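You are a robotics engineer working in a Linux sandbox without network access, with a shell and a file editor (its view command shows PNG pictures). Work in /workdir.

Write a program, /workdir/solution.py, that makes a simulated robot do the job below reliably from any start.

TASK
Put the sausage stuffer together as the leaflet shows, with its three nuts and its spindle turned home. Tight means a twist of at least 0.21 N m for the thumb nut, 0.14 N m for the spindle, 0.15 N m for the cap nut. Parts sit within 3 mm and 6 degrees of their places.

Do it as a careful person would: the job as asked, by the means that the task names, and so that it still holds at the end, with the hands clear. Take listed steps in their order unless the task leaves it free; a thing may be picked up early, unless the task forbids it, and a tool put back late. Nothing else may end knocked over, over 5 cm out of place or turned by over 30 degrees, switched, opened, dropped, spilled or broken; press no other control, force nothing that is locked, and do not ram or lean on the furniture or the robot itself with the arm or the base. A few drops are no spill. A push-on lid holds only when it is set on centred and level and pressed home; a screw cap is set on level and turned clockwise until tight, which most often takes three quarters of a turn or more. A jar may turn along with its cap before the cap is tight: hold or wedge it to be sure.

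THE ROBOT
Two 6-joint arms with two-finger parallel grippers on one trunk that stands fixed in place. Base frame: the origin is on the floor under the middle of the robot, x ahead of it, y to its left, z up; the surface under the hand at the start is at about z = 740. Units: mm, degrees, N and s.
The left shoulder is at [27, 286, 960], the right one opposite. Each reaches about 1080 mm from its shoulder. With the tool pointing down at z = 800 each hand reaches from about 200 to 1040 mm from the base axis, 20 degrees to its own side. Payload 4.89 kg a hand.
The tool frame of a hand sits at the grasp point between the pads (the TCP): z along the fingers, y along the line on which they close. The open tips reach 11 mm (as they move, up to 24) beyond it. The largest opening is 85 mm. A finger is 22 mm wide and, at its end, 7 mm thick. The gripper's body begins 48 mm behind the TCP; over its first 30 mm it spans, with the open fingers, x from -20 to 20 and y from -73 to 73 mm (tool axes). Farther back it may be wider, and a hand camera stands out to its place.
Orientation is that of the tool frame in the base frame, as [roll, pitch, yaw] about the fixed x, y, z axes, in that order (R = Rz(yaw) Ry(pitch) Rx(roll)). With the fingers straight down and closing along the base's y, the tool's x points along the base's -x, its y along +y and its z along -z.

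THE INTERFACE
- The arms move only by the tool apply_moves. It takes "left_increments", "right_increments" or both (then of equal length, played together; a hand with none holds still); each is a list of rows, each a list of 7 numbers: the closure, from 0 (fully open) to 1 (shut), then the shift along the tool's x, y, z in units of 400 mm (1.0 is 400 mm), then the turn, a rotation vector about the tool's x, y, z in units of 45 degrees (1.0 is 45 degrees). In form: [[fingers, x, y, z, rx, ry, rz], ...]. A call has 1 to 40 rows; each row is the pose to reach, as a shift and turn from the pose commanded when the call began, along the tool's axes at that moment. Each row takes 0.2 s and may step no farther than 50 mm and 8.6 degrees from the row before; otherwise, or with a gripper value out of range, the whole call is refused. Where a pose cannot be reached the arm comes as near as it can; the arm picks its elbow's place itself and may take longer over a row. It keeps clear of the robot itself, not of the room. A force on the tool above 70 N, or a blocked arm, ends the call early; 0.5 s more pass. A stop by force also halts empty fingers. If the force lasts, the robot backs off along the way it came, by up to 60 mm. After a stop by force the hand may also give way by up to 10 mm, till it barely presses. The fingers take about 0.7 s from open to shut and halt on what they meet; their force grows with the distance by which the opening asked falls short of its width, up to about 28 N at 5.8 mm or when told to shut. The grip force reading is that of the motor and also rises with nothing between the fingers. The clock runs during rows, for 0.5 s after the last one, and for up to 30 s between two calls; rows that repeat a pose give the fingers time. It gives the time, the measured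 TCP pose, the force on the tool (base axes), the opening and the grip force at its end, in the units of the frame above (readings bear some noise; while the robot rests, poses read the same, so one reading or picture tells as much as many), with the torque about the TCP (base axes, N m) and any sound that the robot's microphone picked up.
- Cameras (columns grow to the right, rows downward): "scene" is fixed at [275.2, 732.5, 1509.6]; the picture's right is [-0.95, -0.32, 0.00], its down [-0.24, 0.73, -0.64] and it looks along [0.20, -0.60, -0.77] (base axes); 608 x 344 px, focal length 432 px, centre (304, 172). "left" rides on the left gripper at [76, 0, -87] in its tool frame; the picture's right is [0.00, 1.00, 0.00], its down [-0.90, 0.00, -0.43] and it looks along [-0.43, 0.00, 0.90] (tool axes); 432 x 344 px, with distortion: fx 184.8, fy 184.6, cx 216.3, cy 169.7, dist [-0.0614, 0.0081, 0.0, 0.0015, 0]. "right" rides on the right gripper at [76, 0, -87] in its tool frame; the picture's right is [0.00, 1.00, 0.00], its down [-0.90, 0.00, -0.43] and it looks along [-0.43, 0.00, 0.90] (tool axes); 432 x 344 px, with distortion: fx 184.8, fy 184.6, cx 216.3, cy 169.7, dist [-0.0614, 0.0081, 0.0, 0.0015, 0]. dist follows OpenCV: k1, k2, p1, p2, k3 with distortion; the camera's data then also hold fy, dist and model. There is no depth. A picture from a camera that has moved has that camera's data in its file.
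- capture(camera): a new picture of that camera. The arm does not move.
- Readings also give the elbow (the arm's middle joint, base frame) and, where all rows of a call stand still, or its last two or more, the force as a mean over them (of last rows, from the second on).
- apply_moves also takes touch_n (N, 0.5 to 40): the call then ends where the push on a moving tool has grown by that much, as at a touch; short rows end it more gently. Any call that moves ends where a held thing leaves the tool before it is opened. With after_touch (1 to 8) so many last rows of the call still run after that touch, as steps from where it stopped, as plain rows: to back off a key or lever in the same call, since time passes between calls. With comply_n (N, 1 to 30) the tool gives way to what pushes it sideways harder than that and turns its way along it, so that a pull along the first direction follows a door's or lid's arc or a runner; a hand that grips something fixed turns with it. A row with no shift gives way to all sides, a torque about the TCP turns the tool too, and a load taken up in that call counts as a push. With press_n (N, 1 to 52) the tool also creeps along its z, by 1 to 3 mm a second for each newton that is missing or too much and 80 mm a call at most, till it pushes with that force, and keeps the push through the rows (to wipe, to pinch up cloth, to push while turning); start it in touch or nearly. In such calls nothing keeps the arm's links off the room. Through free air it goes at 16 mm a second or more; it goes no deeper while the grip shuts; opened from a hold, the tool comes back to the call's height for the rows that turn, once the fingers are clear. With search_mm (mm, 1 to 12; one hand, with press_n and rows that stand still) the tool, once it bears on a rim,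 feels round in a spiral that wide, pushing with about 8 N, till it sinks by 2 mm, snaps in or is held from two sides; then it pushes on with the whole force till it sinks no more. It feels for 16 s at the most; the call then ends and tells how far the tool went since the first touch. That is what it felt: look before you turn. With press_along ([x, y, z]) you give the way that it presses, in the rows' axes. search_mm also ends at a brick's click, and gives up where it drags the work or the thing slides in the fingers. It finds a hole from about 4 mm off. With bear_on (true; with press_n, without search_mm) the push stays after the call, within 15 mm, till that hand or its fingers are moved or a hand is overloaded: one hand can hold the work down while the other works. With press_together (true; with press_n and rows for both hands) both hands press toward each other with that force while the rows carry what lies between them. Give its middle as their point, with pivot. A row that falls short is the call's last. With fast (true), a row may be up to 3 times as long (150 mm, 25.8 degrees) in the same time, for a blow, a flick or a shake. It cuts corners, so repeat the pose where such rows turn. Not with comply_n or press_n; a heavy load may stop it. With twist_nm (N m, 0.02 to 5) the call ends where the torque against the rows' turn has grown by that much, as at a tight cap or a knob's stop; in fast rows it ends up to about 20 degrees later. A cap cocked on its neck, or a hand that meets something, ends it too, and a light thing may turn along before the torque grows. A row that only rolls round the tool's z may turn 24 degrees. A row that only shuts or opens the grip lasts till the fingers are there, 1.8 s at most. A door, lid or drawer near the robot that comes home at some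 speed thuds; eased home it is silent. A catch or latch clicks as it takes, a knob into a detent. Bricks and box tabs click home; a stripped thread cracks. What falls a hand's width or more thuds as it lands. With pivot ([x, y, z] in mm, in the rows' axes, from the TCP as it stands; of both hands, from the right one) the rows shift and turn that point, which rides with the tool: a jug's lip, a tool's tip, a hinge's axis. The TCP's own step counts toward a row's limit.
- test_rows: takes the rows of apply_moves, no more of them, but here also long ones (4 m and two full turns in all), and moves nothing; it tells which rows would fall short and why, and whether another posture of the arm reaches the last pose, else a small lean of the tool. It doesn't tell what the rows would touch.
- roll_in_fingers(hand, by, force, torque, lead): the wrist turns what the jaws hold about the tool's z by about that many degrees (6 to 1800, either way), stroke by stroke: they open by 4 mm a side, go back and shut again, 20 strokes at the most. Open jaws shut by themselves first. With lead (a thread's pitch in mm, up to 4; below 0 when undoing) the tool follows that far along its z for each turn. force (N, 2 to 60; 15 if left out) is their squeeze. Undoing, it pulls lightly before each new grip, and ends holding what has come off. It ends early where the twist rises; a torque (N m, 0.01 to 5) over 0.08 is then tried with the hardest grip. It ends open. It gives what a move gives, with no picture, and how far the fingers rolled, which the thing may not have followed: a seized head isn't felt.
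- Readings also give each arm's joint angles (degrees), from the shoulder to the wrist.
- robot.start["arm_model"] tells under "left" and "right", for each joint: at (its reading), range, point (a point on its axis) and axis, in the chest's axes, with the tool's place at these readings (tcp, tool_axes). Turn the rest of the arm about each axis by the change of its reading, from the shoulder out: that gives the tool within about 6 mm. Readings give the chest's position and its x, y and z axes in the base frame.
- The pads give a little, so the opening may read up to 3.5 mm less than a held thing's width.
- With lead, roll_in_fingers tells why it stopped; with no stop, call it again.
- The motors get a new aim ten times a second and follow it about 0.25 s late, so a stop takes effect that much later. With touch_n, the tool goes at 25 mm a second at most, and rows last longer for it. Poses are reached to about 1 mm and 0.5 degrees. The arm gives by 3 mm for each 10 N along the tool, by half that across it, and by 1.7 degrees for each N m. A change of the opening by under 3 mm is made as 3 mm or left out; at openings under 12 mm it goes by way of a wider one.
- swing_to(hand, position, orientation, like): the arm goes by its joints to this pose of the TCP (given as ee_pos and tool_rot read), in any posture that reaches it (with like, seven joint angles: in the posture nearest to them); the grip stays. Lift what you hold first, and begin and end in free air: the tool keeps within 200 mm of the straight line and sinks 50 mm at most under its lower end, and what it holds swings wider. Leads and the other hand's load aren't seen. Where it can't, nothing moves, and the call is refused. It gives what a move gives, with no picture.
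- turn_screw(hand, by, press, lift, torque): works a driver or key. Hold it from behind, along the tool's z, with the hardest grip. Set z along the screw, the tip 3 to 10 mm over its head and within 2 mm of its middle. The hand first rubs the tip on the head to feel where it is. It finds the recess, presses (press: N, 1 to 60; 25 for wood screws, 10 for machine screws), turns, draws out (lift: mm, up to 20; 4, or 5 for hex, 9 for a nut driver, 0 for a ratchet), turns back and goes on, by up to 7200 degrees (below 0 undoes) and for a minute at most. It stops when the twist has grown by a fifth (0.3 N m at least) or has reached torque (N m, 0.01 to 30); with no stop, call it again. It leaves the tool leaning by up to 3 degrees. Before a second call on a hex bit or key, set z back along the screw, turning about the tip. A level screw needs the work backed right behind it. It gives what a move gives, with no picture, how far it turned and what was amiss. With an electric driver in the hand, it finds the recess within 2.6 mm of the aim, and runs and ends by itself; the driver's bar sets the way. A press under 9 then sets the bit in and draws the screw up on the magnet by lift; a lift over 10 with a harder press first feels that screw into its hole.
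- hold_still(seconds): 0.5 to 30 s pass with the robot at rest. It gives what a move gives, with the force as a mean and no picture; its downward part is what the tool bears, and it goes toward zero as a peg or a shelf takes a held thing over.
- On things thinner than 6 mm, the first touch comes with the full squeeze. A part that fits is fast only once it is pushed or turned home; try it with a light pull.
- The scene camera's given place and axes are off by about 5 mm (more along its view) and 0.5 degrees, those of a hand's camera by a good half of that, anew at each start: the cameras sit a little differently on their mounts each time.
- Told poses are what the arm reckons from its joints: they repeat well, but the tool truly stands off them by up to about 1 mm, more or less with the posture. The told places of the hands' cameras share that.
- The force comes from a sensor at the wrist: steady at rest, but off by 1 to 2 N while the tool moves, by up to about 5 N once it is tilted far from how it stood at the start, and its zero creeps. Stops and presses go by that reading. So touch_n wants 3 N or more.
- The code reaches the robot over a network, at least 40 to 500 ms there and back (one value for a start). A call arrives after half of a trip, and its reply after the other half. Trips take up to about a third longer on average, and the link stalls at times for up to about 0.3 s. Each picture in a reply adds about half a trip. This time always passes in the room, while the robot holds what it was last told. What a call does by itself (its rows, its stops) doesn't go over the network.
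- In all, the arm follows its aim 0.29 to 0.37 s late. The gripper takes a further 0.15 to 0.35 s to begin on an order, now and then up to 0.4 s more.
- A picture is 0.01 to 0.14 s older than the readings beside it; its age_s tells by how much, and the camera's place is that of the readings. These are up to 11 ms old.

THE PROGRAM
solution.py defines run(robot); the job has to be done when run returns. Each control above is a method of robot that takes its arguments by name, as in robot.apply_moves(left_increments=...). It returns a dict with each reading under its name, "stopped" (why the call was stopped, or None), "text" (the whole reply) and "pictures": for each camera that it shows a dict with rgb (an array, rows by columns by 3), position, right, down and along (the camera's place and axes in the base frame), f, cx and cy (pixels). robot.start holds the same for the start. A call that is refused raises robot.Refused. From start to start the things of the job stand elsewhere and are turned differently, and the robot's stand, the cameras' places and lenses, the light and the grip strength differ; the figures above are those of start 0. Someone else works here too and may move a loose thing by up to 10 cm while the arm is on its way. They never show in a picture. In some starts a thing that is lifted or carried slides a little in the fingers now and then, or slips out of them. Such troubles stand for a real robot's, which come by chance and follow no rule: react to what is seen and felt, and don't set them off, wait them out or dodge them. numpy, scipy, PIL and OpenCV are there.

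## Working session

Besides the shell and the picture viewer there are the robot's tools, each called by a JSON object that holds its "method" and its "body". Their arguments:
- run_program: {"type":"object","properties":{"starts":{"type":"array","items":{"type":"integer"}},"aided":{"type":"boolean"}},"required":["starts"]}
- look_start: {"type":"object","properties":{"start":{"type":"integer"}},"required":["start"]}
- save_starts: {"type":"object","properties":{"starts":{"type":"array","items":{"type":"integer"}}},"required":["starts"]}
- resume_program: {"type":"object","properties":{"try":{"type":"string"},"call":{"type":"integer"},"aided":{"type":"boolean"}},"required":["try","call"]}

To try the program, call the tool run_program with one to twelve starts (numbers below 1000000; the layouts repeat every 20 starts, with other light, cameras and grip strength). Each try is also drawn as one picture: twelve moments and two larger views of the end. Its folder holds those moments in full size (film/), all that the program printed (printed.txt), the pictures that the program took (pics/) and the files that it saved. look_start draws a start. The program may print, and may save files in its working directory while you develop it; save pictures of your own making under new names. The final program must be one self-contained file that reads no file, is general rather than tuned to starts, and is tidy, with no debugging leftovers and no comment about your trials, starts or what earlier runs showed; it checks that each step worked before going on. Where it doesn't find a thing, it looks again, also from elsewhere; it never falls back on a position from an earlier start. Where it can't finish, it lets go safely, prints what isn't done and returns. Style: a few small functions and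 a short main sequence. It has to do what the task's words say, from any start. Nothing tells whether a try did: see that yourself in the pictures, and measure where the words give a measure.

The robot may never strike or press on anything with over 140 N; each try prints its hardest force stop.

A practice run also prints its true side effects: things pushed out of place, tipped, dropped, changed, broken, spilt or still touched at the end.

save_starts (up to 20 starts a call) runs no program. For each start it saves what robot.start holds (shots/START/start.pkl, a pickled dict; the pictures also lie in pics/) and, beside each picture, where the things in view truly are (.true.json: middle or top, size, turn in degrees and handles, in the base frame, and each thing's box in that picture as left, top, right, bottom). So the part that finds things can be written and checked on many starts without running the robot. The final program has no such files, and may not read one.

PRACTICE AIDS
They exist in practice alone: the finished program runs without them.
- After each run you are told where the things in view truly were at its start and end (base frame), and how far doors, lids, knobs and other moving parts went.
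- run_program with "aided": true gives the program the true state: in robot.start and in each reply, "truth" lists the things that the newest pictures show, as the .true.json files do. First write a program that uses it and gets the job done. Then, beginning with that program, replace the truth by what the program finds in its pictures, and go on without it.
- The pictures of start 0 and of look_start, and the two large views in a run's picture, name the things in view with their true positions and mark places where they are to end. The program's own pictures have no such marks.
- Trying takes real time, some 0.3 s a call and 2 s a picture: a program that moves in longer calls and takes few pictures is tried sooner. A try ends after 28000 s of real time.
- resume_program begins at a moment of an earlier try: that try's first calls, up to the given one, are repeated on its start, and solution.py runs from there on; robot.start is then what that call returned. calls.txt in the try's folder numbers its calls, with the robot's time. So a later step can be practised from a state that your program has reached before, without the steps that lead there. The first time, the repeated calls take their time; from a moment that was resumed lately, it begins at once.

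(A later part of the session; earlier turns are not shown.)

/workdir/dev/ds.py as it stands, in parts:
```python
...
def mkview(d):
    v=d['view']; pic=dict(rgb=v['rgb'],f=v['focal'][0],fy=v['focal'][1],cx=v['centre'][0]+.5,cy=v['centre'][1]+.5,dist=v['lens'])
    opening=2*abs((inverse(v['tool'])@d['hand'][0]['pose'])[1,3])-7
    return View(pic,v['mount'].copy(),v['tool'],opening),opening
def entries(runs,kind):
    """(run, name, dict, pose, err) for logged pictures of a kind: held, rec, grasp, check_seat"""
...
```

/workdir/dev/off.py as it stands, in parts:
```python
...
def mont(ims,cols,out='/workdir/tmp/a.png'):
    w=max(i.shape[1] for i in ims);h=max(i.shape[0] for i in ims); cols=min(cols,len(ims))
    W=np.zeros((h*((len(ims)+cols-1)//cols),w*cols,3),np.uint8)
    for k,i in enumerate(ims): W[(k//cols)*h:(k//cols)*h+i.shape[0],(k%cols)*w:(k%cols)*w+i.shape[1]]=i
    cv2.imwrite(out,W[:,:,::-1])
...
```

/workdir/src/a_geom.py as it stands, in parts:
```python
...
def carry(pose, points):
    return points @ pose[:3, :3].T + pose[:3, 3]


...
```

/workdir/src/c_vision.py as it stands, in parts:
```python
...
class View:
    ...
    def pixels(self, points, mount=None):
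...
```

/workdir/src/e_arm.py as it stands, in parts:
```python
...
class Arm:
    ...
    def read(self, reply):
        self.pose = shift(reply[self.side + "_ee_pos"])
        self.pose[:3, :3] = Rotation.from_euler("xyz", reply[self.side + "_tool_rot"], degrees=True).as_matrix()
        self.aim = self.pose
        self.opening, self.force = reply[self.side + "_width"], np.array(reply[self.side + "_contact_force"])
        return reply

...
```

```bash
cd /workdir && cat src/g_steps.py; cat dev/log.py; cat build.sh L.sh dm.sh; cat dev/ds.py
```

```text
# ---------------------------------------------------------------- taking a part and putting it on

def best_stance(arm, poses, opening, things):
    """The tool pose that keeps the hand clearest of the things and the wrist nearest its middle, with its cost."""
    hand = skin_of(hand_solids(opening))

    def cost(pose):
        gap, angle = gaps(carry(pose, hand), things), abs(arm.wrist(pose)[2])
        return (np.maximum(8 - gap, 0) ** 2).sum() / 8 + 30 * (gap < 1).sum() + (angle / 120) ** 2 + 5 * max(angle - 160, 0)

    return min(((cost(pose), pose) for pose in poses), key=lambda entry: entry[0])


def choose_grip(bench, arm, name, pose, seat):
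    """The width, the grip, the jaws' opening and the tool's pose that suit both the part's place and its seat."""
    width, options = grips(name, is_lying(pose))
    plans = []
    for rank, grip in enumerate(options):
        later = 0
        if is_lying(seat) == is_lying(pose):
            later = best_stance(arm, stances(name, seat, grip), min(width + 14, 85), bench.stuffer(arm))[0]
        for play in (8, 5, 2.5):
            opening = min(width + 2 * play, 85)
            cost, tool = best_stance(arm, stances(name, pose, grip), opening, bench.obstacles(arm))
            plans.append((cost + later + 0.6 * rank + 20 / play, grip, opening, tool))
    return width, *min(plans, key=lambda plan: plan[0])[1:]


def grasp(arm, name, pose, grip, tool, width):
    """Goes round the part, sees that it is still there, and shuts the fingers on it."""
    arm.approach(tool)
    seen, quality = fit(SHAPES[name], pose, [arm.look()], [2, 2, 0.5, 0.3, 0.3, 2], axes=tool)
    if quality < 0.25 or apart(seen, pose)[0] > 3.5:
        raise Failed(f"the {name} has been moved")
    missed = place_of(inverse(arm.pose) @ tool) * [1, 0, 1]
    arm.fingers(0)
    if abs(arm.opening - width) > 2.2:
        arm.let_go()
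        raise Failed(f"the fingers didn't get the {name}")
    arm.part, arm.held, arm.width = name, shift(missed) @ inverse(grip), arm.opening


def measure_held(arm):
    """Looks whether the held part has slid or swung between the pads, and notes where it is now."""
    view, shape, tool = arm.look(), SHAPES[arm.part], arm.pose
    pads = shift(Z * (tip_reach(arm.width) - 6))
    spread = [3, 0.3, 3, 0.3, 5, 0.3]
    pose, quality = fit(shape, tool @ arm.held, [view], spread, axes=tool)
    for sink, swung in ((6, 0), (0, 12), (0, -12), (12, 0), (0, 25), (0, -25)):
        start = tool @ pads @ shift(Z * sink) @ turn(Y * swung) @ inverse(pads) @ arm.held
        rival, rating = fit(shape, start, [view], spread, axes=tool)
        if rating > quality + 0.08:
            pose, quality = rival, rating
    off, angle = apart(pose, tool @ arm.held)
    if quality > 0.3 and (off > 2.5 or angle > 3):
        arm.held = inverse(tool) @ pose
    return view


def hand_over(bench, giver):
    """Passes a part that is held from its side to the other hand, which takes it from its end."""
    taker, name = bench.other(giver), giver.part
    width, (grip, *_) = grips(name, False)
    pose = shift(450, 0, TABLE + 310) @ turn(X * -45 * taker.sign) @ shift(-place_of(grip))
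    bench.travel(giver, giver.over([450, 100 * giver.sign, TABLE + 300]))
    measure_held(giver)
    giver.move(stances(name, pose, inverse(giver.held))[0], rest=3)
    pose, hand = giver.pose @ giver.held, moved(hand_solids(giver.opening + 20), giver.pose)
    views = []
    for back, spin in ((70, 50), (25, -50)):
        tool = best_stance(taker, stances(name, pose, grip), 60, hand)[1]
        taker.move(tool @ shift(Z * -140) if not views else taker.aim)
        taker.approach(tool @ shift(Z * -back) @ turn(Z * spin))
        views.append(taker.look())
    pose, _ = fit(SHAPES[name], pose, views, [3] * 6, hand[:2] + hand[3:5])
    tool = best_stance(taker, stances(name, pose, grip), width + 16, hand)[1]
    taker.move(tool @ shift(Z * -25))
    taker.fingers(width + 16)
    grasp(taker, name, pose, grip, tool, width)
    giver.let_go(10)
    giver.move(giver.aim @ shift(Z * -70))
    bench.park(giver)
    return taker


def pick_up(bench, name, seat):
    """Takes a part from where it lies so that it can go to its seat; gives the arm that holds it."""
    arm, pose = bench.locate(name)
    width, grip, opening, tool = choose_grip(bench, arm, name, pose, arm.stand @ seat)
    bench.descend(arm, tool)
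    arm.fingers(opening)
    grasp(arm, name, pose, grip, tool, width)
    bench.taken_from = pose
    bench.rise(arm)
    return hand_over(bench, arm) if is_lying(pose) and not is_lying(seat) else arm


def line_up(bench, arm, seat, depth):
    """Brings the held part to just before the way into its seat; gives the tool's pose for the seated part."""
    def goal():
        poses = stances(arm.part, arm.stand @ seat, inverse(arm.held))
        return best_stance(arm, poses, min(arm.width + 14, 85), bench.stuffer(arm))[1]

    def before():
        return shift((arm.stand @ seat)[:3, 2] * (depth + 6)) @ goal()

    bench.travel(arm, before())
    if not bench.stand_in_place(arm, measure_held(arm)):
        bench.measure_stand(arm, bench.overview(arm))
    for _ in range(3):
        held = arm.held
        if np.linalg.norm(turn_of(inverse(arm.aim) @ goal())) > 10 or np.linalg.norm((before() - arm.aim)[:2, 3]) > 15:
            bench.travel(arm, before())
        arm.approach(before())
        measure_held(arm)
        if arm.held is held:
            return goal()
    raise Failed(f"the {arm.part} keeps sliding in the fingers")


def push_in(arm, goal, way, slack):
    """Pushes the held part to the goal, feeling round where it meets a rim; tells whether it got there."""
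    def short():
        return (place_of(goal) - place_of(arm.pose)) @ way

    for search in (2, 4, None):
        arm.slide(way * (short() + 4), touch_n=5)
        if short() < slack or not search:
            return short() < slack
        arm.press(way, 9, search_mm=search)


def catch_thread(arm, axis):
    """Gives the held part its first third of a turn; tells whether it then withstands a light pull."""
    start = inverse(axis) @ arm.aim
    arm.press(-Z, 4, [axis @ turn(Z * -angle) @ start for angle in range(8, 121, 8)])
    caught = not arm.slide(Z * 5, touch_n=4)
    return caught


def tighten(arm, name, seat):
    """Screws a part whose thread has caught down to its seat, till the twist is reached."""
    pitch, torque = THREADS[name]
    grip = grips(name, False)[1][0]
    left = THREAD_TURNS * 360 - 120
    while left > -900:
        arm.move(arm.over(carry(seat, place_of(grip)) + Z * pitch * max(left, 0) / 360), rest=2)
        rolled, stopped = arm.roll(1800, pitch, torque)
        left -= max(rolled, 60)
        if stopped and "torque asked" in stopped and left < 500:
            return
    raise Failed(f"the {name} doesn't get tight")


def put_on(bench, arm, seat, depth):
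    """Puts the held part into its seat, screws it home if it has a thread, and lets go of it."""
    name = arm.part
    start = seat @ shift(Z * THREADS[name][0] * THREAD_TURNS) if name in THREADS else seat
    for _ in range(3):
        goal = line_up(bench, arm, start, depth)
        way = -(arm.stand @ seat)[:3, 2]
        if name == "ring":
            arm.move(goal, touch_n=4)
            break
        if push_in(arm, goal, way, min(depth / 2 + 0.5, 3)):
            if name not in THREADS:
                arm.press(way, 10)
                break
            if catch_thread(arm, arm.pose @ arm.held):
                break
        arm.slide(-way * (depth + 6))
    else:
        raise Failed(f"the {name} doesn't go into its seat")
    arm.let_go()
    if name in THREADS:
        tighten(arm, name, arm.stand @ seat)


def check_seat(bench, arm, name, seat):
    """Looks from one side after another till the part is seen in its seat."""
    seat = arm.stand @ seat
    arm.slide(Z * 60)
    arm.move(arm.aim, rest=2)
    views = [arm.look()]
    for angle in (-100, 100, None):
        pose, quality = fit(SHAPES[name], seat, views, [1.5, 1.5, 3, 4, 4, 1], bench.stuffer(arm))
        off, tilt = apart(pose, seat)
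        if quality > 0.25 and off < 3 and tilt < 5:
            return
        if angle:
            views.append(bench.view(arm, place_of(views[0].tool), angle))
    raise Failed(f"the {name} isn't in its seat")


def put_back(bench, arm):
    """Sets down what the arm holds where it was taken from, and lifts the hand clear."""
    if arm.part:
        solids = moved(SHAPES[arm.part], bench.taken_from)
        hanging = middle_of(moved(arm.load(), arm.aim))
        goal = shift(middle_of(solids) - hanging - Z * 10) @ arm.aim
        bench.travel(arm, goal)
        arm.move(goal, touch_n=4)
        arm.let_go()
    bench.rise(arm)


def assemble(bench, name, seat, depth):
    """One step of the leaflet; after a mishap it looks over the table and begins the step again."""
    for tries_left in range(4, -1, -1):
        try:
            if not bench.loose or tries_left < 4:
                bench.survey()
            arm = pick_up(bench, name, seat)
            put_on(bench, arm, seat, depth)
            check_seat(bench, arm, name, seat)
            bench.built += moved(SHAPES[name], seat)
            bench.wanted.remove(name)
            return
        except Failed as mishap:
            print(mishap)
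            for arm in bench.arms:
                put_back(bench, arm)
            if not tries_left:
                raise


def run(robot):
    bench = Bench(robot)
    try:
        for name, seat, depth in STEPS:
            assemble(bench, name, seat, depth)
        print("The sausage stuffer is put together.")
    except (Failed, robot.Refused) as reason:
        print(f"Stopped: {reason}. Not put on: {', '.join(bench.wanted)}.")
    for arm in bench.arms:
        put_back(bench, arm)
        bench.park(arm)

# ======== development hooks
TN={**NAMES,'blue tray':'barrel tray','green tray':'spindle tray'}
CEN={'stand':[0,-17.5,93],'tube':[0,0,53.3],'spindle':[0,0,49],'clip':[0,0,29],'ring':[0,0,2.5],'barrel':[0,0,42.5],'piston':[0,0,19],'cover':[0,0,11],'yoke':[0,0,8],'thumb nut':[0,0,6.5],'hand grip':[0,0,8],'cap nut':[0,0,8.5]}
_SPY=[None]; _B=[None]
def err(name,pose):
    tr=_TRUTH.get(TN.get(name,name))
    if not tr: return ''
    c=carry(pose,np.array(CEN.get(name,[0,0,12]),float)); t=min(tr,key=lambda t:np.linalg.norm(c-t['centre']))
    return 'err%s tilt%s'%(np.round(c-t['centre'],1),t['tilt'])
def nameof(solids): return next((n for n,s in SHAPES.items() if s is solids),'stand')
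def log(*a): print('[%d %.0fs]'%(_SPY[0].n,_SPY[0].t),*a)
_fit=fit; _LAST=[]
def fit(solids,pose,views,spread,*a,**k):
    p,q=_fit(solids,pose,views,spread,*a,**k); who=sys._getframe(1).f_code.co_name; n=nameof(solids)
    if who in('recognise','<listcomp>','measure_held') or (who=='measure_stand' and 'mount_spread' not in k): _LAST.append((q,p,views)); return p,q
    d=inverse(pose)@p
    log('  fit',who,n,'q%.2f'%q,'d',np.round(place_of(p)-place_of(pose),1),np.round(turn_of(d),1),err(n,p),len(views))
    show('%s %s %.2f'%(who,n,q),views[-1],moved(solids,p),a[0] if a else ()); return p,q
_rec=recognise
def recognise(name,views,area,*a,**k):
    F=_rec(name,views,area,*a,**k)
    if len(views)<4:
        log('  recognise',name,' | '.join('%.2f %s %s %s'%(s,np.round(place_of(p)),np.round(p[:3,2],2),err(name,p)) for s,p in F[:(4 if name in('tube','spindle') else 2)]))
        for v in views: show('rec %s %.2f'%(name,F[0][0]),v,moved(SHAPES[name],F[0][1]))
    return F
_mh=measure_held
def measure_held(arm):
    _LAST.clear(); h=arm.held; v=_mh(arm); arm.held=h; q,p,_=_LAST[0]; b=max(_LAST,key=lambda e:e[0])
    f=lambda p:'%s %s'%(np.round(place_of(inverse(arm.pose)@p)-place_of(h),1),np.round(turn_of(inverse(arm.pose)@p@inverse(h)),1))
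    log('  held',arm.part,'q%.2f'%q,f(p),('best q%.2f %s'%(b[0],f(b[1])) if b[0]>q+.03 else ''),'CHANGED' if arm.held is not h else '',err(arm.part,arm.pose@arm.held),'w',arm.opening)
    show('held %s %.2f'%(arm.part,q),v,moved(SHAPES[arm.part],arm.pose@arm.held)); return v
_sv=Bench.survey
def _survey(self):
    _sv(self); log('survey',[a.mount for a in self.arms]); print('     '+'; '.join('%s %s'%(n,err(n,p) or np.round(place_of(p))) for n,p in self.loose))
Bench.survey=_survey
_cg=choose_grip
def choose_grip(bench,arm,name,pose,seat):
    r=_cg(bench,arm,name,pose,seat); w,g,o,t=r
    log('  grip',name,np.round(place_of(g),1),'open',o,'angle %.0f'%arm.wrist(t)[2],'gaps',np.sort(gaps(carry(t,skin_of(hand_solids(o))),bench.obstacles(arm)))[:3].round(1)); return r
_pi=push_in
def push_in(arm,goal,way,slack):
    r=_pi(arm,goal,way,slack); log('  push_in',r,'left',np.round(place_of(goal)-place_of(arm.pose),1),'angle %.0f'%arm.wrist(goal)[2],'gap',gaps(carry(goal,skin_of(hand_solids(min(85,arm.width+14)))),_B[0].stuffer(arm)).min().round(1)); return r
_as=assemble
def assemble(bench,name,seat,depth):
    _B[0]=bench; k=len(STEPS)-len(bench.wanted)
    pickle.dump(dict(arms=[{a:b for a,b in arm.__dict__.items() if a!='robot'} for arm in bench.arms],k=k,loose=bench.loose,misses=bench.misses,surveys=bench.surveys),open('state%d.pkl'%k,'wb'))
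    log('STEP',k,name); _as(bench,name,seat,depth)
    t=_TRUTH.get(TN.get(name,name)); log('DONE',name,err(name,bench.arms[0].stand@seat))
_run=run
def restore(robot,folder,k):
    _SPY[0]=robot=Spy(robot); bench=Bench(robot); st=pickle.load(open(glob.glob('/workdir/runs/%s/state%d.pkl'%(folder,k))[0],'rb'))
    for arm,d in zip(bench.arms,st['arms']): arm.__dict__.update(d); arm.read(robot.start)
    bench.loose,bench.misses,bench.surveys=st['loose'],st['misses'],st['surveys']
    for name,seat,_ in STEPS[:k]: bench.built+=moved(SHAPES[name],seat); bench.wanted.remove(name)
    _B[0]=bench; return robot,bench
def run(robot):
    _SPY[0]=Spy(robot)
    try: _run(_SPY[0])
    except Exception:
        import traceback; print('CRASH',traceback.format_exc())
    print('-'*3000)
_cs=check_seat
def check_seat(*a):
    try: _cs(*a)
    except Failed as e: log('  CHECK ALARM',e)
_gr=grasp
def grasp(arm,name,*a):
    fg=arm.fingers
    def f(o): fg(o); log('  width',name,arm.opening) if o==0 else 0
    arm.fingers=f
    try: _gr(arm,name,*a)
    finally: del arm.fingers
#!/bin/bash
# build.sh [dev files...]
cd /workdir; cat src/*.py > solution.py; for f in "$@"; do cat dev/$f.py >> solution.py; done; python3 -m py_compile solution.py
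#!/bin/bash
# L.sh run first last [width] [pattern]
grep -v '^\.$\|^---\|^     blue' /workdir/runs/$1/printed.txt | grep -E "${5:-.}" | sed -E "s,; the commanded pose is now the measured one,,; s,stopped in row [0-9]+ .[a-z]+ hand.: ,,; s,it sank and bears again. or is held from two sides,SANK,; s,the (left|right) tool went since the first touch:,went,; s, t=\[[^]]*\],,; s, +, ,g" | cut -c1-${4:-200} | sed -n "$2,$3p"
#!/bin/bash
# dm.sh run first last [cols] [scale]
cd /workdir; d=$(ls -d runs/$1* | head -1); f=""; for i in $(seq $2 $3); do n=$d/$(printf d%03d.png $i); [ -f $n ] && f="$f $n"; done
python3 - ${4:-4} ${5:-1} $f <<'P'
import sys,cv2,numpy as np
c=int(sys.argv[1]); s=float(sys.argv[2]); ims=[cv2.resize(cv2.imread(f),None,fx=s,fy=s,interpolation=cv2.INTER_AREA) for f in sys.argv[3:]]
c=min(c,len(ims))
while len(ims)%c: ims.append(ims[0]*0)
cv2.imwrite('tmp/a.png',np.vstack([np.hstack(ims[i:i+c]) for i in range(0,len(ims),c)]))
P
"""datasets from logged runs"""
exec(open('/workdir/dev/off.py').read())
import json,re
TN={**NAMES}
CEN={'stand':[0,-17.5,93],'tube':[0,0,53.3],'spindle':[0,0,49],'clip':[0,0,29],'ring':[0,0,2.5],'barrel':[0,0,42.5],'piston':[0,0,19],'cover':[0,0,11],'yoke':[0,0,8],'thumb nut':[0,0,6.5],'hand grip':[0,0,8],'cap nut':[0,0,8.5]}
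def mkview(d):
    v=d['view']; pic=dict(rgb=v['rgb'],f=v['focal'][0],fy=v['focal'][1],cx=v['centre'][0]+.5,cy=v['centre'][1]+.5,dist=v['lens'])
    opening=2*abs((inverse(v['tool'])@d['hand'][0]['pose'])[1,3])-7
    return View(pic,v['mount'].copy(),v['tool'],opening),opening
def entries(runs,kind):
    """(run, name, dict, pose, err) for logged pictures of a kind: held, rec, grasp, check_seat"""
    for run in sorted(sum([glob.glob('/workdir/runs/%s*'%r) for r in runs],[])):
        pat={'held':r'\]\s+held (.+?) q','rec':r'\]\s+recognise (.+?) \d','grasp':r'fit grasp (.+?) q','check_seat':r'fit check_seat (.+?) q'}[kind]
        lines=[l for l in open(run+'/printed.txt') if re.search(pat,l)]
        ds=[(f,d) for f in sorted(glob.glob(run+'/d*.pkl')) for d in [pickle.load(open(f,'rb'))] if d['label'].startswith(kind+' ')]
        if kind=='rec': ds=[(ds[i][0],[ds[i][1],ds[i+1][1]]) for i in range(0,len(ds)-1,2)]
        else: ds=[(f,[d]) for f,d in ds]
        assert len(ds)==len(lines),(run,len(ds),len(lines))
        for (f,dd),l in zip(ds,lines):
            name=re.search(pat,l).group(1); m=re.search(r'err\[([^]]*)\] tilt(\d+)',l)
            if not m: continue
            pose=dd[0]['solids'][0]['pose']@inverse(SHAPES0[name][0].pose)
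            yield f[len('/workdir/runs/'):-4],name,dd,pose,np.array(m.group(1).split(),float),int(m.group(2))
SHAPES0=dict(SHAPES)
```

```bash
cd /workdir && cat dev/harness.py dev/off.py tmp/t_rec.py dev/sv.py tmp/sp.py; ls runs; ls; nproc; free -g
```

```text
# ======== development harness
import pickle, glob, os, sys, time as _t
np.set_printoptions(precision=2, suppress=True, linewidth=160)
_N=[0]; _ROBOT=[None]; _TRUTH={}
NAMES={'stand':'stuffer stand','tube':'stuffing tube','clip':'locking clip','ring':'sealing ring','barrel':'filled barrel','cover':'barrel cover'}
def true(name,k=0):
    return _TRUTH[NAMES.get(name,name)][k]
def _note(r):
    got={}
    for t in r.get('truth') or []: got.setdefault(t['name'],[]).append(t)
    _TRUTH.update(got)
class Spy:
    def __init__(s,robot): s.r=robot; s.start=robot.start; s.Refused=robot.Refused; s.n=0; s.t=0; _note(robot.start)
    def __getattr__(s,name):
        f=getattr(s.r,name)
        def g(**kw):
            r=f(**kw); s.n+=1; s.t=r.get('time_s',s.t); _note(r)
            extra={k:(np.round(v,2).tolist() if isinstance(v,(list,float)) else v) for k,v in kw.items() if not k.endswith('increments')}
            side=kw.get('hand') or ('left' if 'left_increments' in kw else 'right')
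            if name not in('capture','test_rows') and (r['stopped'] or set(extra)-{'touch_n'}):
                known=('time_s','left_','right_','chest','left joints','right joints','truth')
                txt=' | '.join(l for l in r['text'].split('\n') if l and not l.startswith(known))
                txt=txt.replace('the force on the tool changed by as much as was asked; the commanded pose now lies on the row\'s line, as far along as the tool got','touch'); extra.pop('press_along',0)
                print(f"    #{s.n} {name[:5]} {side} {extra} p={r[side+'_ee_pos']} f={r[side+'_contact_force']} t={r[side+'_wrist_torque']} w={r[side+'_width']} :: {txt}")
            else:
                for l in r.get('text','').split('\n'):
                    if 'sound' in l or 'heard' in l: print(f'  #{s.n}',l)
            return r
        return g
def overlay(view,solids,others=(),s=3):
    pts,_,w=visible_edges(view,solids,others)
    uv=view.pixels(pts) if len(pts) else np.array([[216,170.]])
    c=(uv.min(0)+uv.max(0))/2; h=int(np.clip((uv.max(0)-uv.min(0)).max()/2+12,50,170)); s=420/(2*h)
    M=np.array([[-s,0,210+s*c[0]],[0,-s,210+s*c[1]]])
    im=cv2.warpAffine(view.rgb,M,(420,420),flags=cv2.INTER_CUBIC); im=np.clip(255*(im/255.)**0.7,0,255).astype(np.uint8)
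    for p,k in zip(uv@M[:,:2].T+M[:,2],w): cv2.circle(im,(int(p[0]*16),int(p[1]*16)),14,(0,255,255) if k>.5 else (255,0,255),-1,cv2.LINE_AA,4)
    return im
def show(label,view,solids,others=()):
    im=overlay(view,solids,others); _N[0]+=1
    cv2.putText(im,'%d %s'%(_N[0],label),(3,14),0,0.5,(255,255,0),1); cv2.imwrite('d%03d.png'%_N[0],im[:,:,::-1])
    pickle.dump(dict(label=label,view={k:v for k,v in view.__dict__.items() if k in('rgb','tool','mount','focal','centre','lens')},hand=[h.__dict__ for h in view.hand],solids=[h.__dict__ for h in solids],others=[h.__dict__ for h in others]),open('d%03d.pkl'%_N[0],'wb'))
def ps(pose): return '%s %s'%(np.round(place_of(pose),1),np.round(Rotation.from_matrix(pose[:3,:3]).as_euler('xyz',degrees=True),1))
def shot(robot,cam,name):
    cv2.imwrite(name+'.png',robot.capture(camera=cam)['pictures'][cam]['rgb'][:,:,::-1])
"""offline helpers: exec the sources + harness"""
import glob,pickle,sys,os
for _f in sorted(glob.glob('/workdir/src/*.py'))+['/workdir/dev/harness.py']: exec(compile(open(_f).read(),_f,'exec'))
def _sol(d):
    s=Solid.__new__(Solid); s.__dict__.update(d); return s
def loadd(run,n):
    d=pickle.load(open(glob.glob('/workdir/runs/%s*/d%03d.pkl'%(run,n))[0],'rb')); v=View.__new__(View); v.__dict__.update(d['view'])
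    v.smooth=cv2.GaussianBlur(np.sqrt(v.rgb.astype(np.float32)/255),(0,0),0.6); v.hand=[_sol(h) for h in d['hand']]
    return v,[_sol(h) for h in d['solids']],[_sol(h) for h in d['others']]
def loadp(f,mount):
    d=pickle.load(open(f,'rb')); T=shift(d['p']); T[:3,:3]=d['R']
    return View(d['pic'],np.array(mount,float),T,moved(hand_solids(d.get('w',85))[:-2],T))
def mont(ims,cols,out='/workdir/tmp/a.png'):
    w=max(i.shape[1] for i in ims);h=max(i.shape[0] for i in ims); cols=min(cols,len(ims))
    W=np.zeros((h*((len(ims)+cols-1)//cols),w*cols,3),np.uint8)
    for k,i in enumerate(ims): W[(k//cols)*h:(k//cols)*h+i.shape[0],(k%cols)*w:(k%cols)*w+i.shape[1]]=i
    cv2.imwrite(out,W[:,:,::-1])
def fitdims(build,x0,sig,views,reaches=(4,3,2,1.5,1.5,1.2)):
    """build(x,k) -> solids in the world for view k"""
    x=np.array(x0,float); x0=x.copy(); sig=np.array(sig,float)
    for reach in reaches:
        M=[]
        for k,v in enumerate(views):
            S=build(x,k); eye=place_of(v.camera()); pts,along,w=visible_edges(v,S,())
            found,normal,cl=nearest_edges(v,v.pixels(pts),along,reach); M.append((pts,found,normal,w*cl))
        def res(x):
            out=[]
            for k,(v,(pts,found,normal,w)) in enumerate(zip(views,M)):
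                allp=np.vstack([s.edges(place_of(v.camera())) for s in build(x,k)])[:,:3]
                i=np.linalg.norm(allp[None]-pts[:,None],axis=2).argmin(1); d=allp[i]-pts; d[np.linalg.norm(d,axis=1)>0.01]=0
                out.append(((v.pixels(pts+d)-found)*normal).sum(1))
            return np.hstack(out)
        W=np.hstack([m[3] for m in M]); r=res(x); J=np.column_stack([(res(x+e*1e-4)-r)/1e-4 for e in np.eye(len(x))]); dx=0*x
        for it in range(8):
            w=W/(1+((r+J@dx)/(0.4*reach))**2)**2; H=J.T@(J*w[:,None])+np.diag(.3/sig**2); dx=-np.linalg.solve(H,J.T@(w*r)+.3*(x-x0)/sig**2)
        x=x+dx
    e=r+J@dx; return x,np.sqrt((w*e*e).sum()/w.sum())
exec(open('/workdir/dev/ds.py').read())
import collections
E=[e for e in entries(['017','019'],'rec') if np.abs(e[4]).max()<8 and e[5] not in (108,)]
def variant(k):
    def f(rgb):
        r=np.sqrt(rgb.astype(np.float32)/255); lum=r.mean(2,keepdims=True)
        if k==0: x=r
        elif k==1: x=0.6*lum+2*(r-lum)
        elif k==2: x=0.5*lum+(r-lum)/(lum+0.15)*1.6
        elif k==3: x=0.3*lum+(r-lum)/(lum+0.15)*2
        return cv2.GaussianBlur(x.astype(np.float32),(0,0),0.6)
    return f
for k in range(4):
    R=collections.defaultdict(list)
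    for f,name,dd,pose,err,tilt in E:
        views=[mkview(d)[0] for d in dd]
        for v in views: v.smooth=variant(k)(v.rgb)
        truec=carry(pose,np.array(CEN[name],float))-err
        for off in ([0,0,0],[2,-2,3],[-2,1,-4]):
            t=6 if is_lying(pose) else 1e-3
            p,q=fit(SHAPES[name],shift(off-err)@pose,views,[6,6,4,t,t,5])
            R[name].append([*(carry(p,np.array(CEN[name],float))-truec),q])
    print('variant',k)
    for n,r in R.items():
        r=np.array(r); print('  %-10s n%3d xy rms %.2f max %.1f  z mean %5.2f sd %.2f max %.1f  q %.2f'%(n,len(r),np.sqrt((r[:,:2]**2).sum(1).mean()),np.abs(r[:,:2]).max(),r[:,2].mean(),r[:,2].std(),np.abs(r[:,2]).max(),r[:,3].mean()))
exec(open('/workdir/dev/off.py').read())
def survey_data(s):
    f=glob.glob('/workdir/runs/01[56]_start%d/survey.pkl'%s)[0]; out,T=pickle.load(open(f,'rb'))
    return [View(o['pic'],np.zeros(6),o['pose'],o['w']) for o in out],T
STARTS=list(range(12))+list(range(32,40))
exec(open('/workdir/dev/sv.py').read())
import time
TN={**NAMES,'blue tray':'barrel tray','green tray':'spindle tray'}
def one(s):
    V,T=survey_data(s); out={}
    for VV in (V[:4],V[4:]):
        m=np.zeros(6)
        for v in VV: v.mount=m
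        t=T['stuffer stand'][0]; p=shift(*t['centre'][:2],740)@turn(Z*t['yaw'])@shift(0,17.5,0)
        fit(SHAPES['stand'],p,VV,[.5,.5,.3,.001,.001,.5],reaches=(5,4,3,2,1.5),mount_spread=[4,4,6,.3,.3,.3])
    for n in (sys.argv[1].split(',') if len(sys.argv)>1 else LOOKS):
        left=n in('stand','tube','clip','ring','barrel','blue tray'); t0=time.time()
        F=recognise(n,V[:4] if left else V[4:]); tr=T.get(TN.get(n,n))
        if not tr: continue
        row=[]
        for sc,p in F:
            c=carry(p,np.array({'stand':[0,-17.5,0],'tube':[0,0,53],'spindle':[0,0,49]}.get(n,[0,0,0]),float))
            e=min(np.linalg.norm(c[:2]-t['centre'][:2]) for t in tr)
            if n in('stand','tube') or (n=='spindle' and tr[0]['centre'][2]<780):
                a=azimuth(p[:3,0]) if n=='stand' else azimuth(p[:3,2])+90 if n=='tube' else azimuth(p[:3,2])
                d=(a-tr[0]['yaw']+180)%360-180
                if n=='spindle' and e<10: print(s,'spindle',round(sc,2),round(d),np.round(p[:3,2],2),c.round(1),tr[0]['tilt'],tr[0]['centre'])
                elif abs(d)>10: e+=20
            row.append((sc,e))
        out[n]=(row,time.time()-t0)
    return out
import multiprocessing as mp
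cv2.setNumThreads(1)
with mp.Pool(2) as P: R=P.map(one,STARTS)
for n in LOOKS:
    rows=[(s,r[n]) for s,r in zip(STARTS,R) if n in r]
    if not rows: continue
    good=[max([sc for sc,e in r if e<10]+[0]) for s,(r,t) in rows]; bad=[max([sc for sc,e in r if e>=10]+[0]) for s,(r,t) in rows]
    print('%-11s t=%.1f good %.2f/%.2f bad %.2f/%.2f minratio %.2f maxerr %.1f'%(n,np.mean([t for s,(r,t) in rows]),min(good),np.median(good),np.median(bad),max(bad),min(g/(b+1e-9) for g,b in zip(good,bad)),max(r[0][1] for s,(r,t) in rows)),[s for (s,_),g,b in zip(rows,good,bad) if g<=b])
002_start1
003_start1
004_start1
005_start19
006_start19
007_start19
008_start19
009_start19
010_start19
011_start19
012_start19
013_start19
014_start19
015_start0
015_start1
015_start10
015_start11
015_start2
015_start3
015_start4
015_start5
015_start6
015_start7
015_start8
015_start9
016_start32
016_start33
016_start34
016_start35
016_start36
016_start37
016_start38
016_start39
017_start0
017_start19
017_start2
017_start7
018_start0
018_start1
018_start19
018_start2
018_start4
018_start6
018_start7
018_start9
019_start1
019_start19
019_start2
019_start4
019_start6
019_start7
L.sh
__pycache__
build.sh
dev
dm.sh
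mont.py
pics
runs
shots
solution.py
src
start0
tmp
up.py
2
               total        used        free      shared  buff/cache   available
Mem:               3           0           3           0           0           3
Swap:              0           0           0
```

```bash
cd /workdir && ./L.sh 019_start2* 1 140 190 2>/dev/null || ls runs
```

```text
[0 0s] STEP 0 tube
[18 36s] fit measure_stand stand q0.70 d [-2.3 -2. 0. ] [ 0. 0. -0.1] err[ 0.1 -0.2 0. ] tilt0 3
[37 77s] fit measure_stand stand q0.76 d [ 1.9 -0.2 0. ] [0. 0. 0.1] err[-0.2 0. 0. ] tilt0 3
[37 77s] survey [array([-2.64, -0.21, 3.85, -0.15, 0.03, -0.04]), array([-0.48, -0.84, 0.25, 0.21, -0.1 , 0.04])]
[45 126s] recognise tube 0.43 [522. 195. 762.] [-0.51 0.85 -0.1 ] err[-0.4 1. -0.3] tilt13 | 0.43 [522. 195. 762.] [-0.51 0.85 -0.1 ] err[-0.4 1. -0.3] tilt13 | 0.43 [522. 195. 762.] [-0.51 
[45 126s] grip tube [-19.7 0. 62. ] open 28 angle 126 gaps [2.3 6.3 7. ]
[53 150s] fit grasp tube q0.78 d [-0.3 0.2 -1. ] [ 0. 0.1 -0. ] err[-0.6 1.2 -1.4] tilt13 1
[54 153s] width tube 18.1
[58 163s] held tube q0.40 [-0.3 0.1 3.2] [-0. -2.9 0. ] best q0.64 [5. 0. 1.5] [-0. 0.1 0. ] err[ 2.6 -5.7 -1.8] tilt10 w 17.6
[58 163s] fit stand_in_place stand q0.65 d [-0.1 0.1 0. ] [ 0. 0. -0.1] err[-0.3 0.1 0. ] tilt0 1
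 #59 apply left {'touch_n': 7} p=[485.0, -49.0, 805.8] f=[-0.2, 0.4, -0.2] w=17.6 :: touch
something is in the left hand's way
 #62 apply left {'touch_n': 4} p=[502.7, 223.5, 779.0] f=[0.2, 0.0, 0.5] w=17.6 :: touch
[74 208s] fit stand_in_place stand q0.65 d [0.6 0.1 0. ] [ 0. 0. -0.] err[ 0.7 -0.1 0. ] tilt0 1
[84 227s] fit stand_in_place stand q0.77 d [0.2 0.1 0. ] [ 0. 0. -0.1] err[0. 0.1 0. ] tilt0 1
[84 227s] survey [array([-2.64, -0.21, 3.85, -0.15, 0.03, -0.04]), array([-0.48, -0.84, 0.25, 0.21, -0.1 , 0.04])]
[92 276s] recognise tube 0.23 [483. 288. 762.] [ 0.38 -0.92 -0.1 ] err[-0.1 -0.8 -0.3] tilt34 | 0.23 [483. 288. 762.] [ 0.38 -0.92 -0.11] err[-0.1 -0.8 -0.2] tilt34 | 0.23 [483. 288. 762.] [
[92 276s] grip tube [-19.7 0. 76. ] open 34 angle -59 gaps [5.3 7.3 9.3]
[99 295s] fit grasp tube q0.68 d [ 0. -0.1 -0.4] [ 0. -0. -0.] err[-0. -0.9 -0.6] tilt34 1
[100 297s] width tube 17.6
[103 302s] held tube q0.69 [-0.5 0.3 1.3] [0. 0.1 0.3] err[-0.1 -0.9 0. ] tilt34 w 17.6
[103 302s] fit stand_in_place stand q0.66 d [-0.4 0.1 0. ] [ 0. 0. -0.] err[-0.5 0.1 0. ] tilt0 1
[108 317s] held tube q0.77 [-0.5 0.2 1.5] [-0. -0.1 0.1] err[ 0.3 -0.3 -0.9] tilt34 w 17.6
 #109 apply left {'touch_n': 5} p=[476.6, -32.7, 791.8] f=[1.2, -1.6, 0.0] w=17.2 :: touch
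[109 321s] push_in True left [ 0.7 -0.5 -0.4] angle -31 gap 20.6
 #110 apply left {'press_n': 10} p=[476.9, -32.5, 792.2] f=[6.3, -9.6, -1.8] w=17.2 :: 
[114 327s] fit check_seat tube q0.83 d [-0.4 -0.6 2. ] [3.7 0.4 0.2] err[-0.1 -0.7 -0.5] tilt32 1
[114 327s] DONE tube err[-0. -0.4 1. ] tilt32
[114 327s] STEP 1 clip
[122 344s] recognise clip 0.67 [345. 260. 743.] [0. 0. 1.] err[-0.1 0. -1. ] tilt0 | 0.15 [345. 249. 745.] [0. 0. 1.] err[ -0.3 -10.7 1.4] tilt0
[122 344s] grip clip [ 0. 0. 66.7] open 21 angle -85 gaps [27.4 30. 41.2]
[130 363s] fit grasp clip q0.87 d [ 0.1 -0.5 -0.1] [0. 0. 0.2] err[-0. -0.5 -1. ] tilt0 1
[131 365s] width clip 4.8
[134 372s] held clip q0.72 [ 2.4 -0.2 -0.6] [ 0. 3.7 -0.1] best q0.81 [-22.2 0.2 -4.5] [ 0.2 -30. -0.4] err[ 0.2 0.6 -1.6] tilt0 w 4.8
[134 372s] fit stand_in_place stand q0.71 d [-0.4 -0.1 0. ] [ 0. 0. -0.2] err[-0.6 -0.1 0. ] tilt0 1
[139 385s] held clip q0.61 [-1.2 -0.1 0.5] [-0.1 -0.7 0.1] best q0.79 [-22.7 0.5 -6.2] [ -0.1 -32.1 -0.1] err[ 0.6 0. -1.8] tilt0 w 4.8
 #140 apply left {'touch_n': 5} p=[460.7, 5.3, 819.3] f=[-0.2, 0.3, 1.3] w=4.8 :: touch
[140 389s] push_in True left [-0.3 0.1 1.3] angle 57 gap 6.9
 #141 apply left {'press_n': 10} p=[461.1, 5.0, 819.3] f=[-1.9, 1.4, 11.0] w=4.8 :: 
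[145 396s] fit check_seat clip q0.85 d [ 0.7 -0.6 -0.4] [-0.2 -1.1 0.1] err[ 0.2 -0.4 -0.4] tilt0 1
[145 396s] DONE clip err[0. 0.3 0. ] tilt0
[145 396s] STEP 2 ring
[153 414s] recognise ring 0.70 [345. 385. 751.] [0. 0. 1.] err[-0.2 -0.2 -0.1] tilt0 | 0.01 [298. 435. 750.] [0. 0. 1.] err[-46.8 50.4 -1. ] tilt0
[153 414s] grip ring [ 0. -34.8 26. ] open 26.5 angle -28 gaps [7.7 8.3 9.2]
[160 430s] fit grasp ring q0.68 d [-0. 0.2 -0.4] [0.1 0.1 0. ] err[-0.3 -0.1 -0.5] tilt0 1
[161 432s] width ring 11.2
[164 438s] held ring q0.68 [-0.2 0.3 1.2] [-0. 0.2 -0. ] err[ 0.6 -0.8 -0.9] tilt1 w 11.2
[164 438s] fit stand_in_place stand q0.75 d [-0.2 0. 0. ] [ 0. 0. -0.] err[-0.3 0. 0. ] tilt0 1
[169 451s] held ring q0.72 [-0.5 0.4 0.7] [ 0. -2.7 0. ] err[ 0.2 -0.5 -0.2] tilt0 w 11.2
 #170 apply left {'touch_n': 4} p=[413.7, 106.2, 829.2] f=[0.5, 0.1, 1.3] w=11.2 :: touch
[174 458s] fit check_seat ring q0.73 d [ 1. -0.5 -0.1] [-7.3 -4.4 -0. ] err[0.4 0.7 0.4] tilt0 1
[177 465s] fit check_seat ring q0.72 d [ 0.6 -0.8 0.9] [-6.7 -2.8 -0. ] err[0.1 0.4 1.4] tilt0 2
[180 473s] fit check_seat ring q0.83 d [ 0.4 -0.4 -1.1] [-0.3 -0.6 0. ] err[ 0. 0.5 -0.6] tilt0 3
[180 473s] DONE ring err[-0.3 1. 0.5] tilt0
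[180 473s] STEP 3 barrel
[188 490s] recognise barrel 0.39 [500. 385. 743.] [0. 0. 1.] err[-0.3 0. -0.2] tilt0 | 0.01 [513. 419. 743.] [0. 0. 1.] err[13.1 34.2 -0. ] tilt0
[188 490s] grip barrel [ 0. 0. 68.2] open 85 angle 2 gaps [30. 52.5 56.5]
[195 505s] fit grasp barrel q0.60 d [ 0.1 0.4 -0.3] [ 0.2 0.2 -0. ] err[-0.3 0.3 -0.5] tilt0 1
[196 508s] width barrel 79.9
[199 514s] held barrel q0.68 [0.4 0.1 0.3] [-0. 0.3 0. ] err[-0.6 -0.2 -1. ] tilt1 w 79.9
[199 514s] fit stand_in_place stand q0.67 d [-0.2 -0.6 0. ] [ 0. 0. -0.3] err[-0.4 -0.6 0. ] tilt0 1
[204 526s] held barrel q0.73 [0.8 0.1 0.1] [-0.1 0.5 0. ] err[ 0.4 -0.2 -0.5] tilt1 w 79.9
 #205 apply left {'touch_n': 5} p=[427.6, 75.0, 864.9] f=[0.5, 0.8, -2.5] w=79.9 :: touch
[205 529s] push_in True left [0.6 0.2 0.4] angle 7 gap 22.5
 #206 apply left {'press_n': 10} p=[427.6, 75.0, 864.8] f=[-1.2, 1.6, 5.1] w=79.9 :: 
[210 536s] fit check_seat barrel q0.65 d [-2.8 -0.3 -1.5] [ 0.5 1.8 -0. ] err[-0.8 -0.1 -1. ] tilt0 1
[215 546s] fit check_seat barrel q0.66 d [-0.1 0.1 -0.8] [ 0.1 -0.2 -0. ] err[ 0.5 0. -0.3] tilt0 2
[215 546s] DONE barrel err[ 0.7 -0. 0.5] tilt0
[215 546s] STEP 4 piston
[225 570s] recognise piston 0.46 [ 323. -154. 744.] [0. 0. 1.] err[ 0.2 -0.5 -0.1] tilt0 | 0.03 [ 413. -143. 737.] [0. 0. 1.] err[90.3 10.3 -6.7] tilt0
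[225 570s] grip piston [ 0. 0. 44.5] open 38 angle 5 gaps [21.3 25.3 30. ]
[232 586s] fit grasp piston q0.64 d [ 0.2 0. -0.5] [ 0.1 0. -0. ] err[ 0.4 -0.5 -0.5] tilt0 1
[233 588s] width piston 22.0
[236 593s] held piston q0.69 [-0.9 0.2 1.1] [ 0.1 -1.1 0. ] err[-0.1 -0.5 0.3] tilt1 w 22.0
[236 593s] fit stand_in_place stand q0.65 d [-0.1 -0. 0. ] [ 0. 0. -0.] err[ 0. -0.2 0. ] tilt0 1
[241 603s] held piston q0.71 [-0.4 0.2 0.7] [ 0.1 -1. 0. ] err[ 0.6 -0.2 -0.5] tilt0 w 22.0
 #242 apply right {'touch_n': 5} p=[429.2, 74.4, 896.2] f=[0.6, 0.1, 1.2] w=22.0 :: touch
[242 606s] push_in True left [0. 0.5 0.1] angle -2 gap 4.8
 #243 apply right {'press_n': 10} p=[429.2, 74.5, 896.2] f=[-1.3, -1.6, 9.6] w=22.0 :: 
[247 613s] fit check_seat piston q0.57 d [-0.5 -1.3 0.9] [-1.3 -1.2 0. ] err[-1. -1.3 0.9] tilt0 1
[247 613s] DONE piston err[-0.3 -0. 0. ] tilt0
[247 613s] STEP 5 cover
[256 636s] recognise cover 0.56 [ 513. -144. 744.] [0. 0. 1.] err[-0. -0.5 -0.2] tilt0 | 0.04 [420. -12. 755.] [0. 0. 1.] err[-93.1 132.1 11. ] tilt0
[256 636s] grip cover [ 0. 0. 34.9] open 55.7 angle -2 gaps [14.5 18.5 28.7]
 #259 apply right {'touch_n': 7} p=[512.3, -144.6, 785.5] f=[0.2, 0.5, 1.9] w=56.4 :: touch
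something is in the right hand's way
[269 663s] fit stand_in_place stand q0.70 d [-0.4 0.1 0. ] [0. 0. 0.] err[-0.2 -0.1 0. ] tilt0 1
[279 681s] fit stand_in_place stand q0.69 d [ 0.4 -0.4 0. ] [ 0. 0. -0.1] err[ 0.2 -0.4 0. ] tilt0 1
[279 681s] survey [array([-2.64, -0.21, 3.85, -0.15, 0.03, -0.04]), array([-0.48, -0.84, 0.25, 0.21, -0.1 , 0.04])]
[287 720s] recognise cover 0.55 [ 516. -175. 744.] [0. 0. 1.] err[ 0.5 -0.6 -0.5] tilt0 | 0.06 [414. -3. 745.] [0. 0. 1.] err[-102.1 170.7 1. ] tilt0
[287 720s] grip cover [ 0. 0. 34.9] open 55.7 angle 2 gaps [14.3 18.3 21. ]
[294 736s] fit grasp cover q0.60 d [-0.3 -0. -0. ] [-0.1 -0.1 0. ] err[ 0.3 -0.6 -0.5] tilt0 1
[295 739s] width cover 38.8
[298 744s] held cover q0.63 [0. 0.1 0.3] [-0. -0.2 0. ] err[ 0.4 -0.2 -0.1] tilt1 w 38.8
[298 744s] fit stand_in_place stand q0.64 d [-0.7 -0. 0. ] [0. 0. 0.1] err[-0.5 -0.3 0. ] tilt0 1
[303 754s] held cover q0.58 [ 0.3 0. -0.1] [ 0. 0.4 -0. ] err[ 0.6 0. -0.6] tilt0 w 38.8
 #304 apply right {'touch_n': 5} p=[427.9, 74.4, 910.0] f=[0.9, 1.0, 0.7] w=38.8 :: touch
[304 757s] push_in True left [0.7 0. 0.8] angle -2 gap 8.3
 #305 apply right {'press_n': 10} p=[427.9, 74.5, 909.9] f=[-0.8, -1.1, 9.2] w=38.8 :: 
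[309 763s] fit check_seat cover q0.73 d [-1. -0.2 -0.6] [-0.5 1.2 -0. ] err[ 0.3 -0.3 -0.6] tilt0 1
[309 763s] DONE cover err[ 0.7 -0. 0. ] tilt0
[309 763s] STEP 6 yoke
[316 781s] recognise yoke 0.70 [ 472. -307. 743.] [0. 0. 1.] err[ 0.4 -0.3 -1.3] tilt0 | 0.09 [ 404. -311. 743.] [0. 0. 1.] err[-68.4 -4.3 -1.1] tilt0
[316 781s] grip yoke [ 0. 0. 30.9] open 46 angle 6 gaps [ 7.7 11.3 11.7]
[323 798s] fit grasp yoke q0.84 d [ 0.1 -0.1 0.7] [-0. -0.1 -0.1] err[ 0.5 -0.4 -0.6] tilt0 1
[324 800s] width yoke 30.0
[327 806s] held yoke q0.78 [-0.3 0.1 -0.1] [ 0. -0.5 0.2] err[-0.3 0.3 -1.3] tilt0 w 30.0
[327 806s] fit stand_in_place stand q0.70 d [-0.7 -0.3 0. ] [0. 0. 0.2] err[-0.5 -0.5 0. ] tilt0 1
[330 810s] held yoke q0.79 [-0.3 0. -0.4] [ 0. -0.2 0.1] err[ 0.2 0. -1. ] tilt0 w 30.0
 #331 apply right {'touch_n': 5} p=[428.5, 74.8, 928.3] f=[1.3, 0.9, -1.4] w=30.0 :: touch
[331 814s] push_in True left [ 0.4 -0.1 0.7] angle -17 gap 9.6
 #332 apply right {'press_n': 10} p=[428.6, 74.9, 928.2] f=[-0.6, -0.2, 7.9] w=30.0 :: 
[336 820s] fit check_seat yoke q0.76 d [ 0.6 0.1 -0.8] [-1.9 -0. -0.1] err[ 0.6 0.1 -0.8] tilt0 1
[336 820s] DONE yoke err[-0.3 -0. 0. ] tilt0
[336 820s] STEP 7 thumb nut
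[343 837s] recognise thumb nut 0.65 [ 319. -249. 743.] [0. 0. 1.] err[-0. 0.1 -0.3] tilt0 | 0.62 [ 345. -346. 743.] [0. 0. 1.] err[ 0.6 -0.6 -0.5] tilt0
[343 837s] grip thumb nut [ 0. 0. 31.] open 45.8 angle 7 gaps [ 8.1 12.1 30. ]
[348 851s] fit grasp thumb nut q0.68 d [ 0.1 0.4 -0.2] [-0.1 -0. -0. ] err[ 0.1 0.4 -0.5] tilt0 1
[349 854s] width thumb nut 29.3
[352 860s] held thumb nut q0.77 [-0.6 0. 1.5] [-0. 1.6 0. ] err[ 0.9 0.5 -0.9] tilt0 w 29.3
[352 860s] fit stand_in_place stand q0.62 d [-0.4 0.4 0. ] [ 0. 0. -0.2] err[-0.3 0.1 0. ] tilt0 1
[357 868s] held thumb nut q0.82 [-0. 0. 0.9] [ 0. 2.2 -0. ] err[ 0.2 0.4 -0.5] tilt0 w 29.3
 #358 apply right {'touch_n': 5} p=[488.9, 101.1, 951.7] f=[0.4, 0.2, 1.2] w=29.3 :: touch
[358 870s] push_in True left [0.4 0.2 0.5] angle -0 gap 16.1
 #359 apply right {'press_n': 4} p=[489.2, 101.9, 951.2] f=[2.7, 3.4, 2.5] w=29.3 :: 
 #360 apply right {'touch_n': 4} p=[489.2, 101.9, 951.2] f=[0.9, 0.7, 0.3] w=29.3 :: touch
 #363 roll_ right {'hand': 'right', 'by': 1800, 'lead': 1.25, 'torque': 0.3} p=[489.1, 101.4, 946.1] f=[0.6, 0.5, -0.2] w=44.4 :: fingers rolled: 1050.0 | strokes: 7
 #366 roll_ right {'hand': 'right', 'by': 1800, 'lead': 1.25, 'torque': 0.3} p=[489.5, 101.3, 942.1] f=[0.1, 0.5, 0.6] w=44.4 :: fingers rolled: 997.0 | strokes: 8 | stopped: the twist at th
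[369 1029s] fit check_seat thumb nut q0.77 d [-0.3 0.4 -1.5] [3.1 1.6 0. ] err[ 0.4 -0.4 -2.1] tilt0 1
[369 1029s] DONE thumb nut err[-0.1 0.1 -0.5] tilt0
[369 1029s] STEP 8 thumb nut
[376 1046s] recognise thumb nut 0.45 [ 344. -345. 743.] [0. 0. 1.] err[ 0.3 0.2 -0.2] tilt0 | 0.03 [ 426. -213. 736.] [0. 0. 1.] err[ 81.9 131.8 -7.4] tilt0
[376 1046s] grip thumb nut [ 0. 0. 31.] open 45.8 angle 12 gaps [ 4.8 8.3 12.3]
[383 1063s] fit grasp thumb nut q0.77 d [ 0.5 0.1 -0.3] [-0.1 -0. -0. ] err[ 0.8 0.3 -0.4] tilt0 1
[384 1065s] width thumb nut 29.3
[387 1071s] held thumb nut q0.64 [-0.4 -0. 2.4] [-0. 1.2 0. ] err[0.6 0.1 1.5] tilt5 w 29.3
[387 1071s] fit stand_in_place stand q0.65 d [0.1 0. 0. ] [ 0. 0. -0.4] err[ 0.1 -0.3 0. ] tilt0 1
[392 1079s] held thumb nut q0.69 [-0.2 0.2 2.3] [-0. 1.1 0. ] err[ 0.6 -0.3 1.6] tilt4 w 29.3
 #393 apply right {'touch_n': 5} p=[369.5, 48.6, 953.3] f=[0.7, 1.0, 0.8] w=28.8 :: touch
[393 1082s] push_in True left [-0.1 0.1 -1.7] angle -4 gap 15.5
```

```bash
cd /workdir && cat > tmp/v_hg.py <<'E'
exec(open('/workdir/dev/ds.py').read())
ims=[]
for kind in ('rec','grasp','held','check_seat'):
  for f,name,dd,pose,err,tilt in entries(['019','017'],kind):
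    if name!='hand grip': continue
    for d in dd:
        v,_=mkview(d); c=v.pixels(carry(pose,np.array([0,0,8.]))); 
        r=np.linalg.norm(v.pixels(carry(pose,np.array([[45,0,8.],[0,45,8],[-45,0,8],[0,-45,8]])))-c,axis=1).max()
        s=200/r; M=np.array([[-s,0,210+s*c[0]],[0,-s,210+s*c[1]]])
        im=cv2.warpAffine(v.rgb,M,(420,420),flags=cv2.INTER_CUBIC); im=np.clip(255*(im/255.)**0.5,0,255).astype(np.uint8)
        cv2.putText(im,kind+' '+f[4:],(3,14),0,0.5,(255,255,0),1); ims.append(im); print(kind,f,err)
mont(ims[:12],4)
E
python3 tmp/v_hg.py
```

```text
rec 019_start19/d074 [-1.9  1.6  3.5]
rec 019_start19/d074 [-1.9  1.6  3.5]
rec 019_start19/d088 [-1.6  1.1  2.7]
rec 019_start19/d088 [-1.6  1.1  2.7]
rec 019_start2/d110 [0.2 1.6 2.8]
rec 019_start2/d110 [0.2 1.6 2.8]
grasp 019_start19/d076 [-2.8 -0.1  1.9]
grasp 019_start19/d090 [-2.  -1.2  1.4]
grasp 019_start2/d112 [-1.2 -0.2  1.8]
held 019_start19/d077 [-0.6 -0.7  3.2]
held 019_start19/d079 [-1.2 -0.   3.2]
held 019_start19/d080 [-0.8 -0.5  3.7]
held 019_start19/d082 [-1.4 -0.2  2.9]
held 019_start19/d083 [-0.8 -0.8  3.6]
held 019_start19/d085 [-1.3 -0.2  2.9]
held 019_start19/d091 [-0.4  0.2  2.4]
held 019_start19/d093 [-0.6  0.2  2.8]
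held 019_start2/d113 [0.2 0.2 3.5]
held 019_start2/d115 [-0.   0.1  3.7]
check_seat 019_start19/d094 [-2.4 -1.2  1.3]
check_seat 019_start2/d116 [ 0.2 -0.5  0.8]
```

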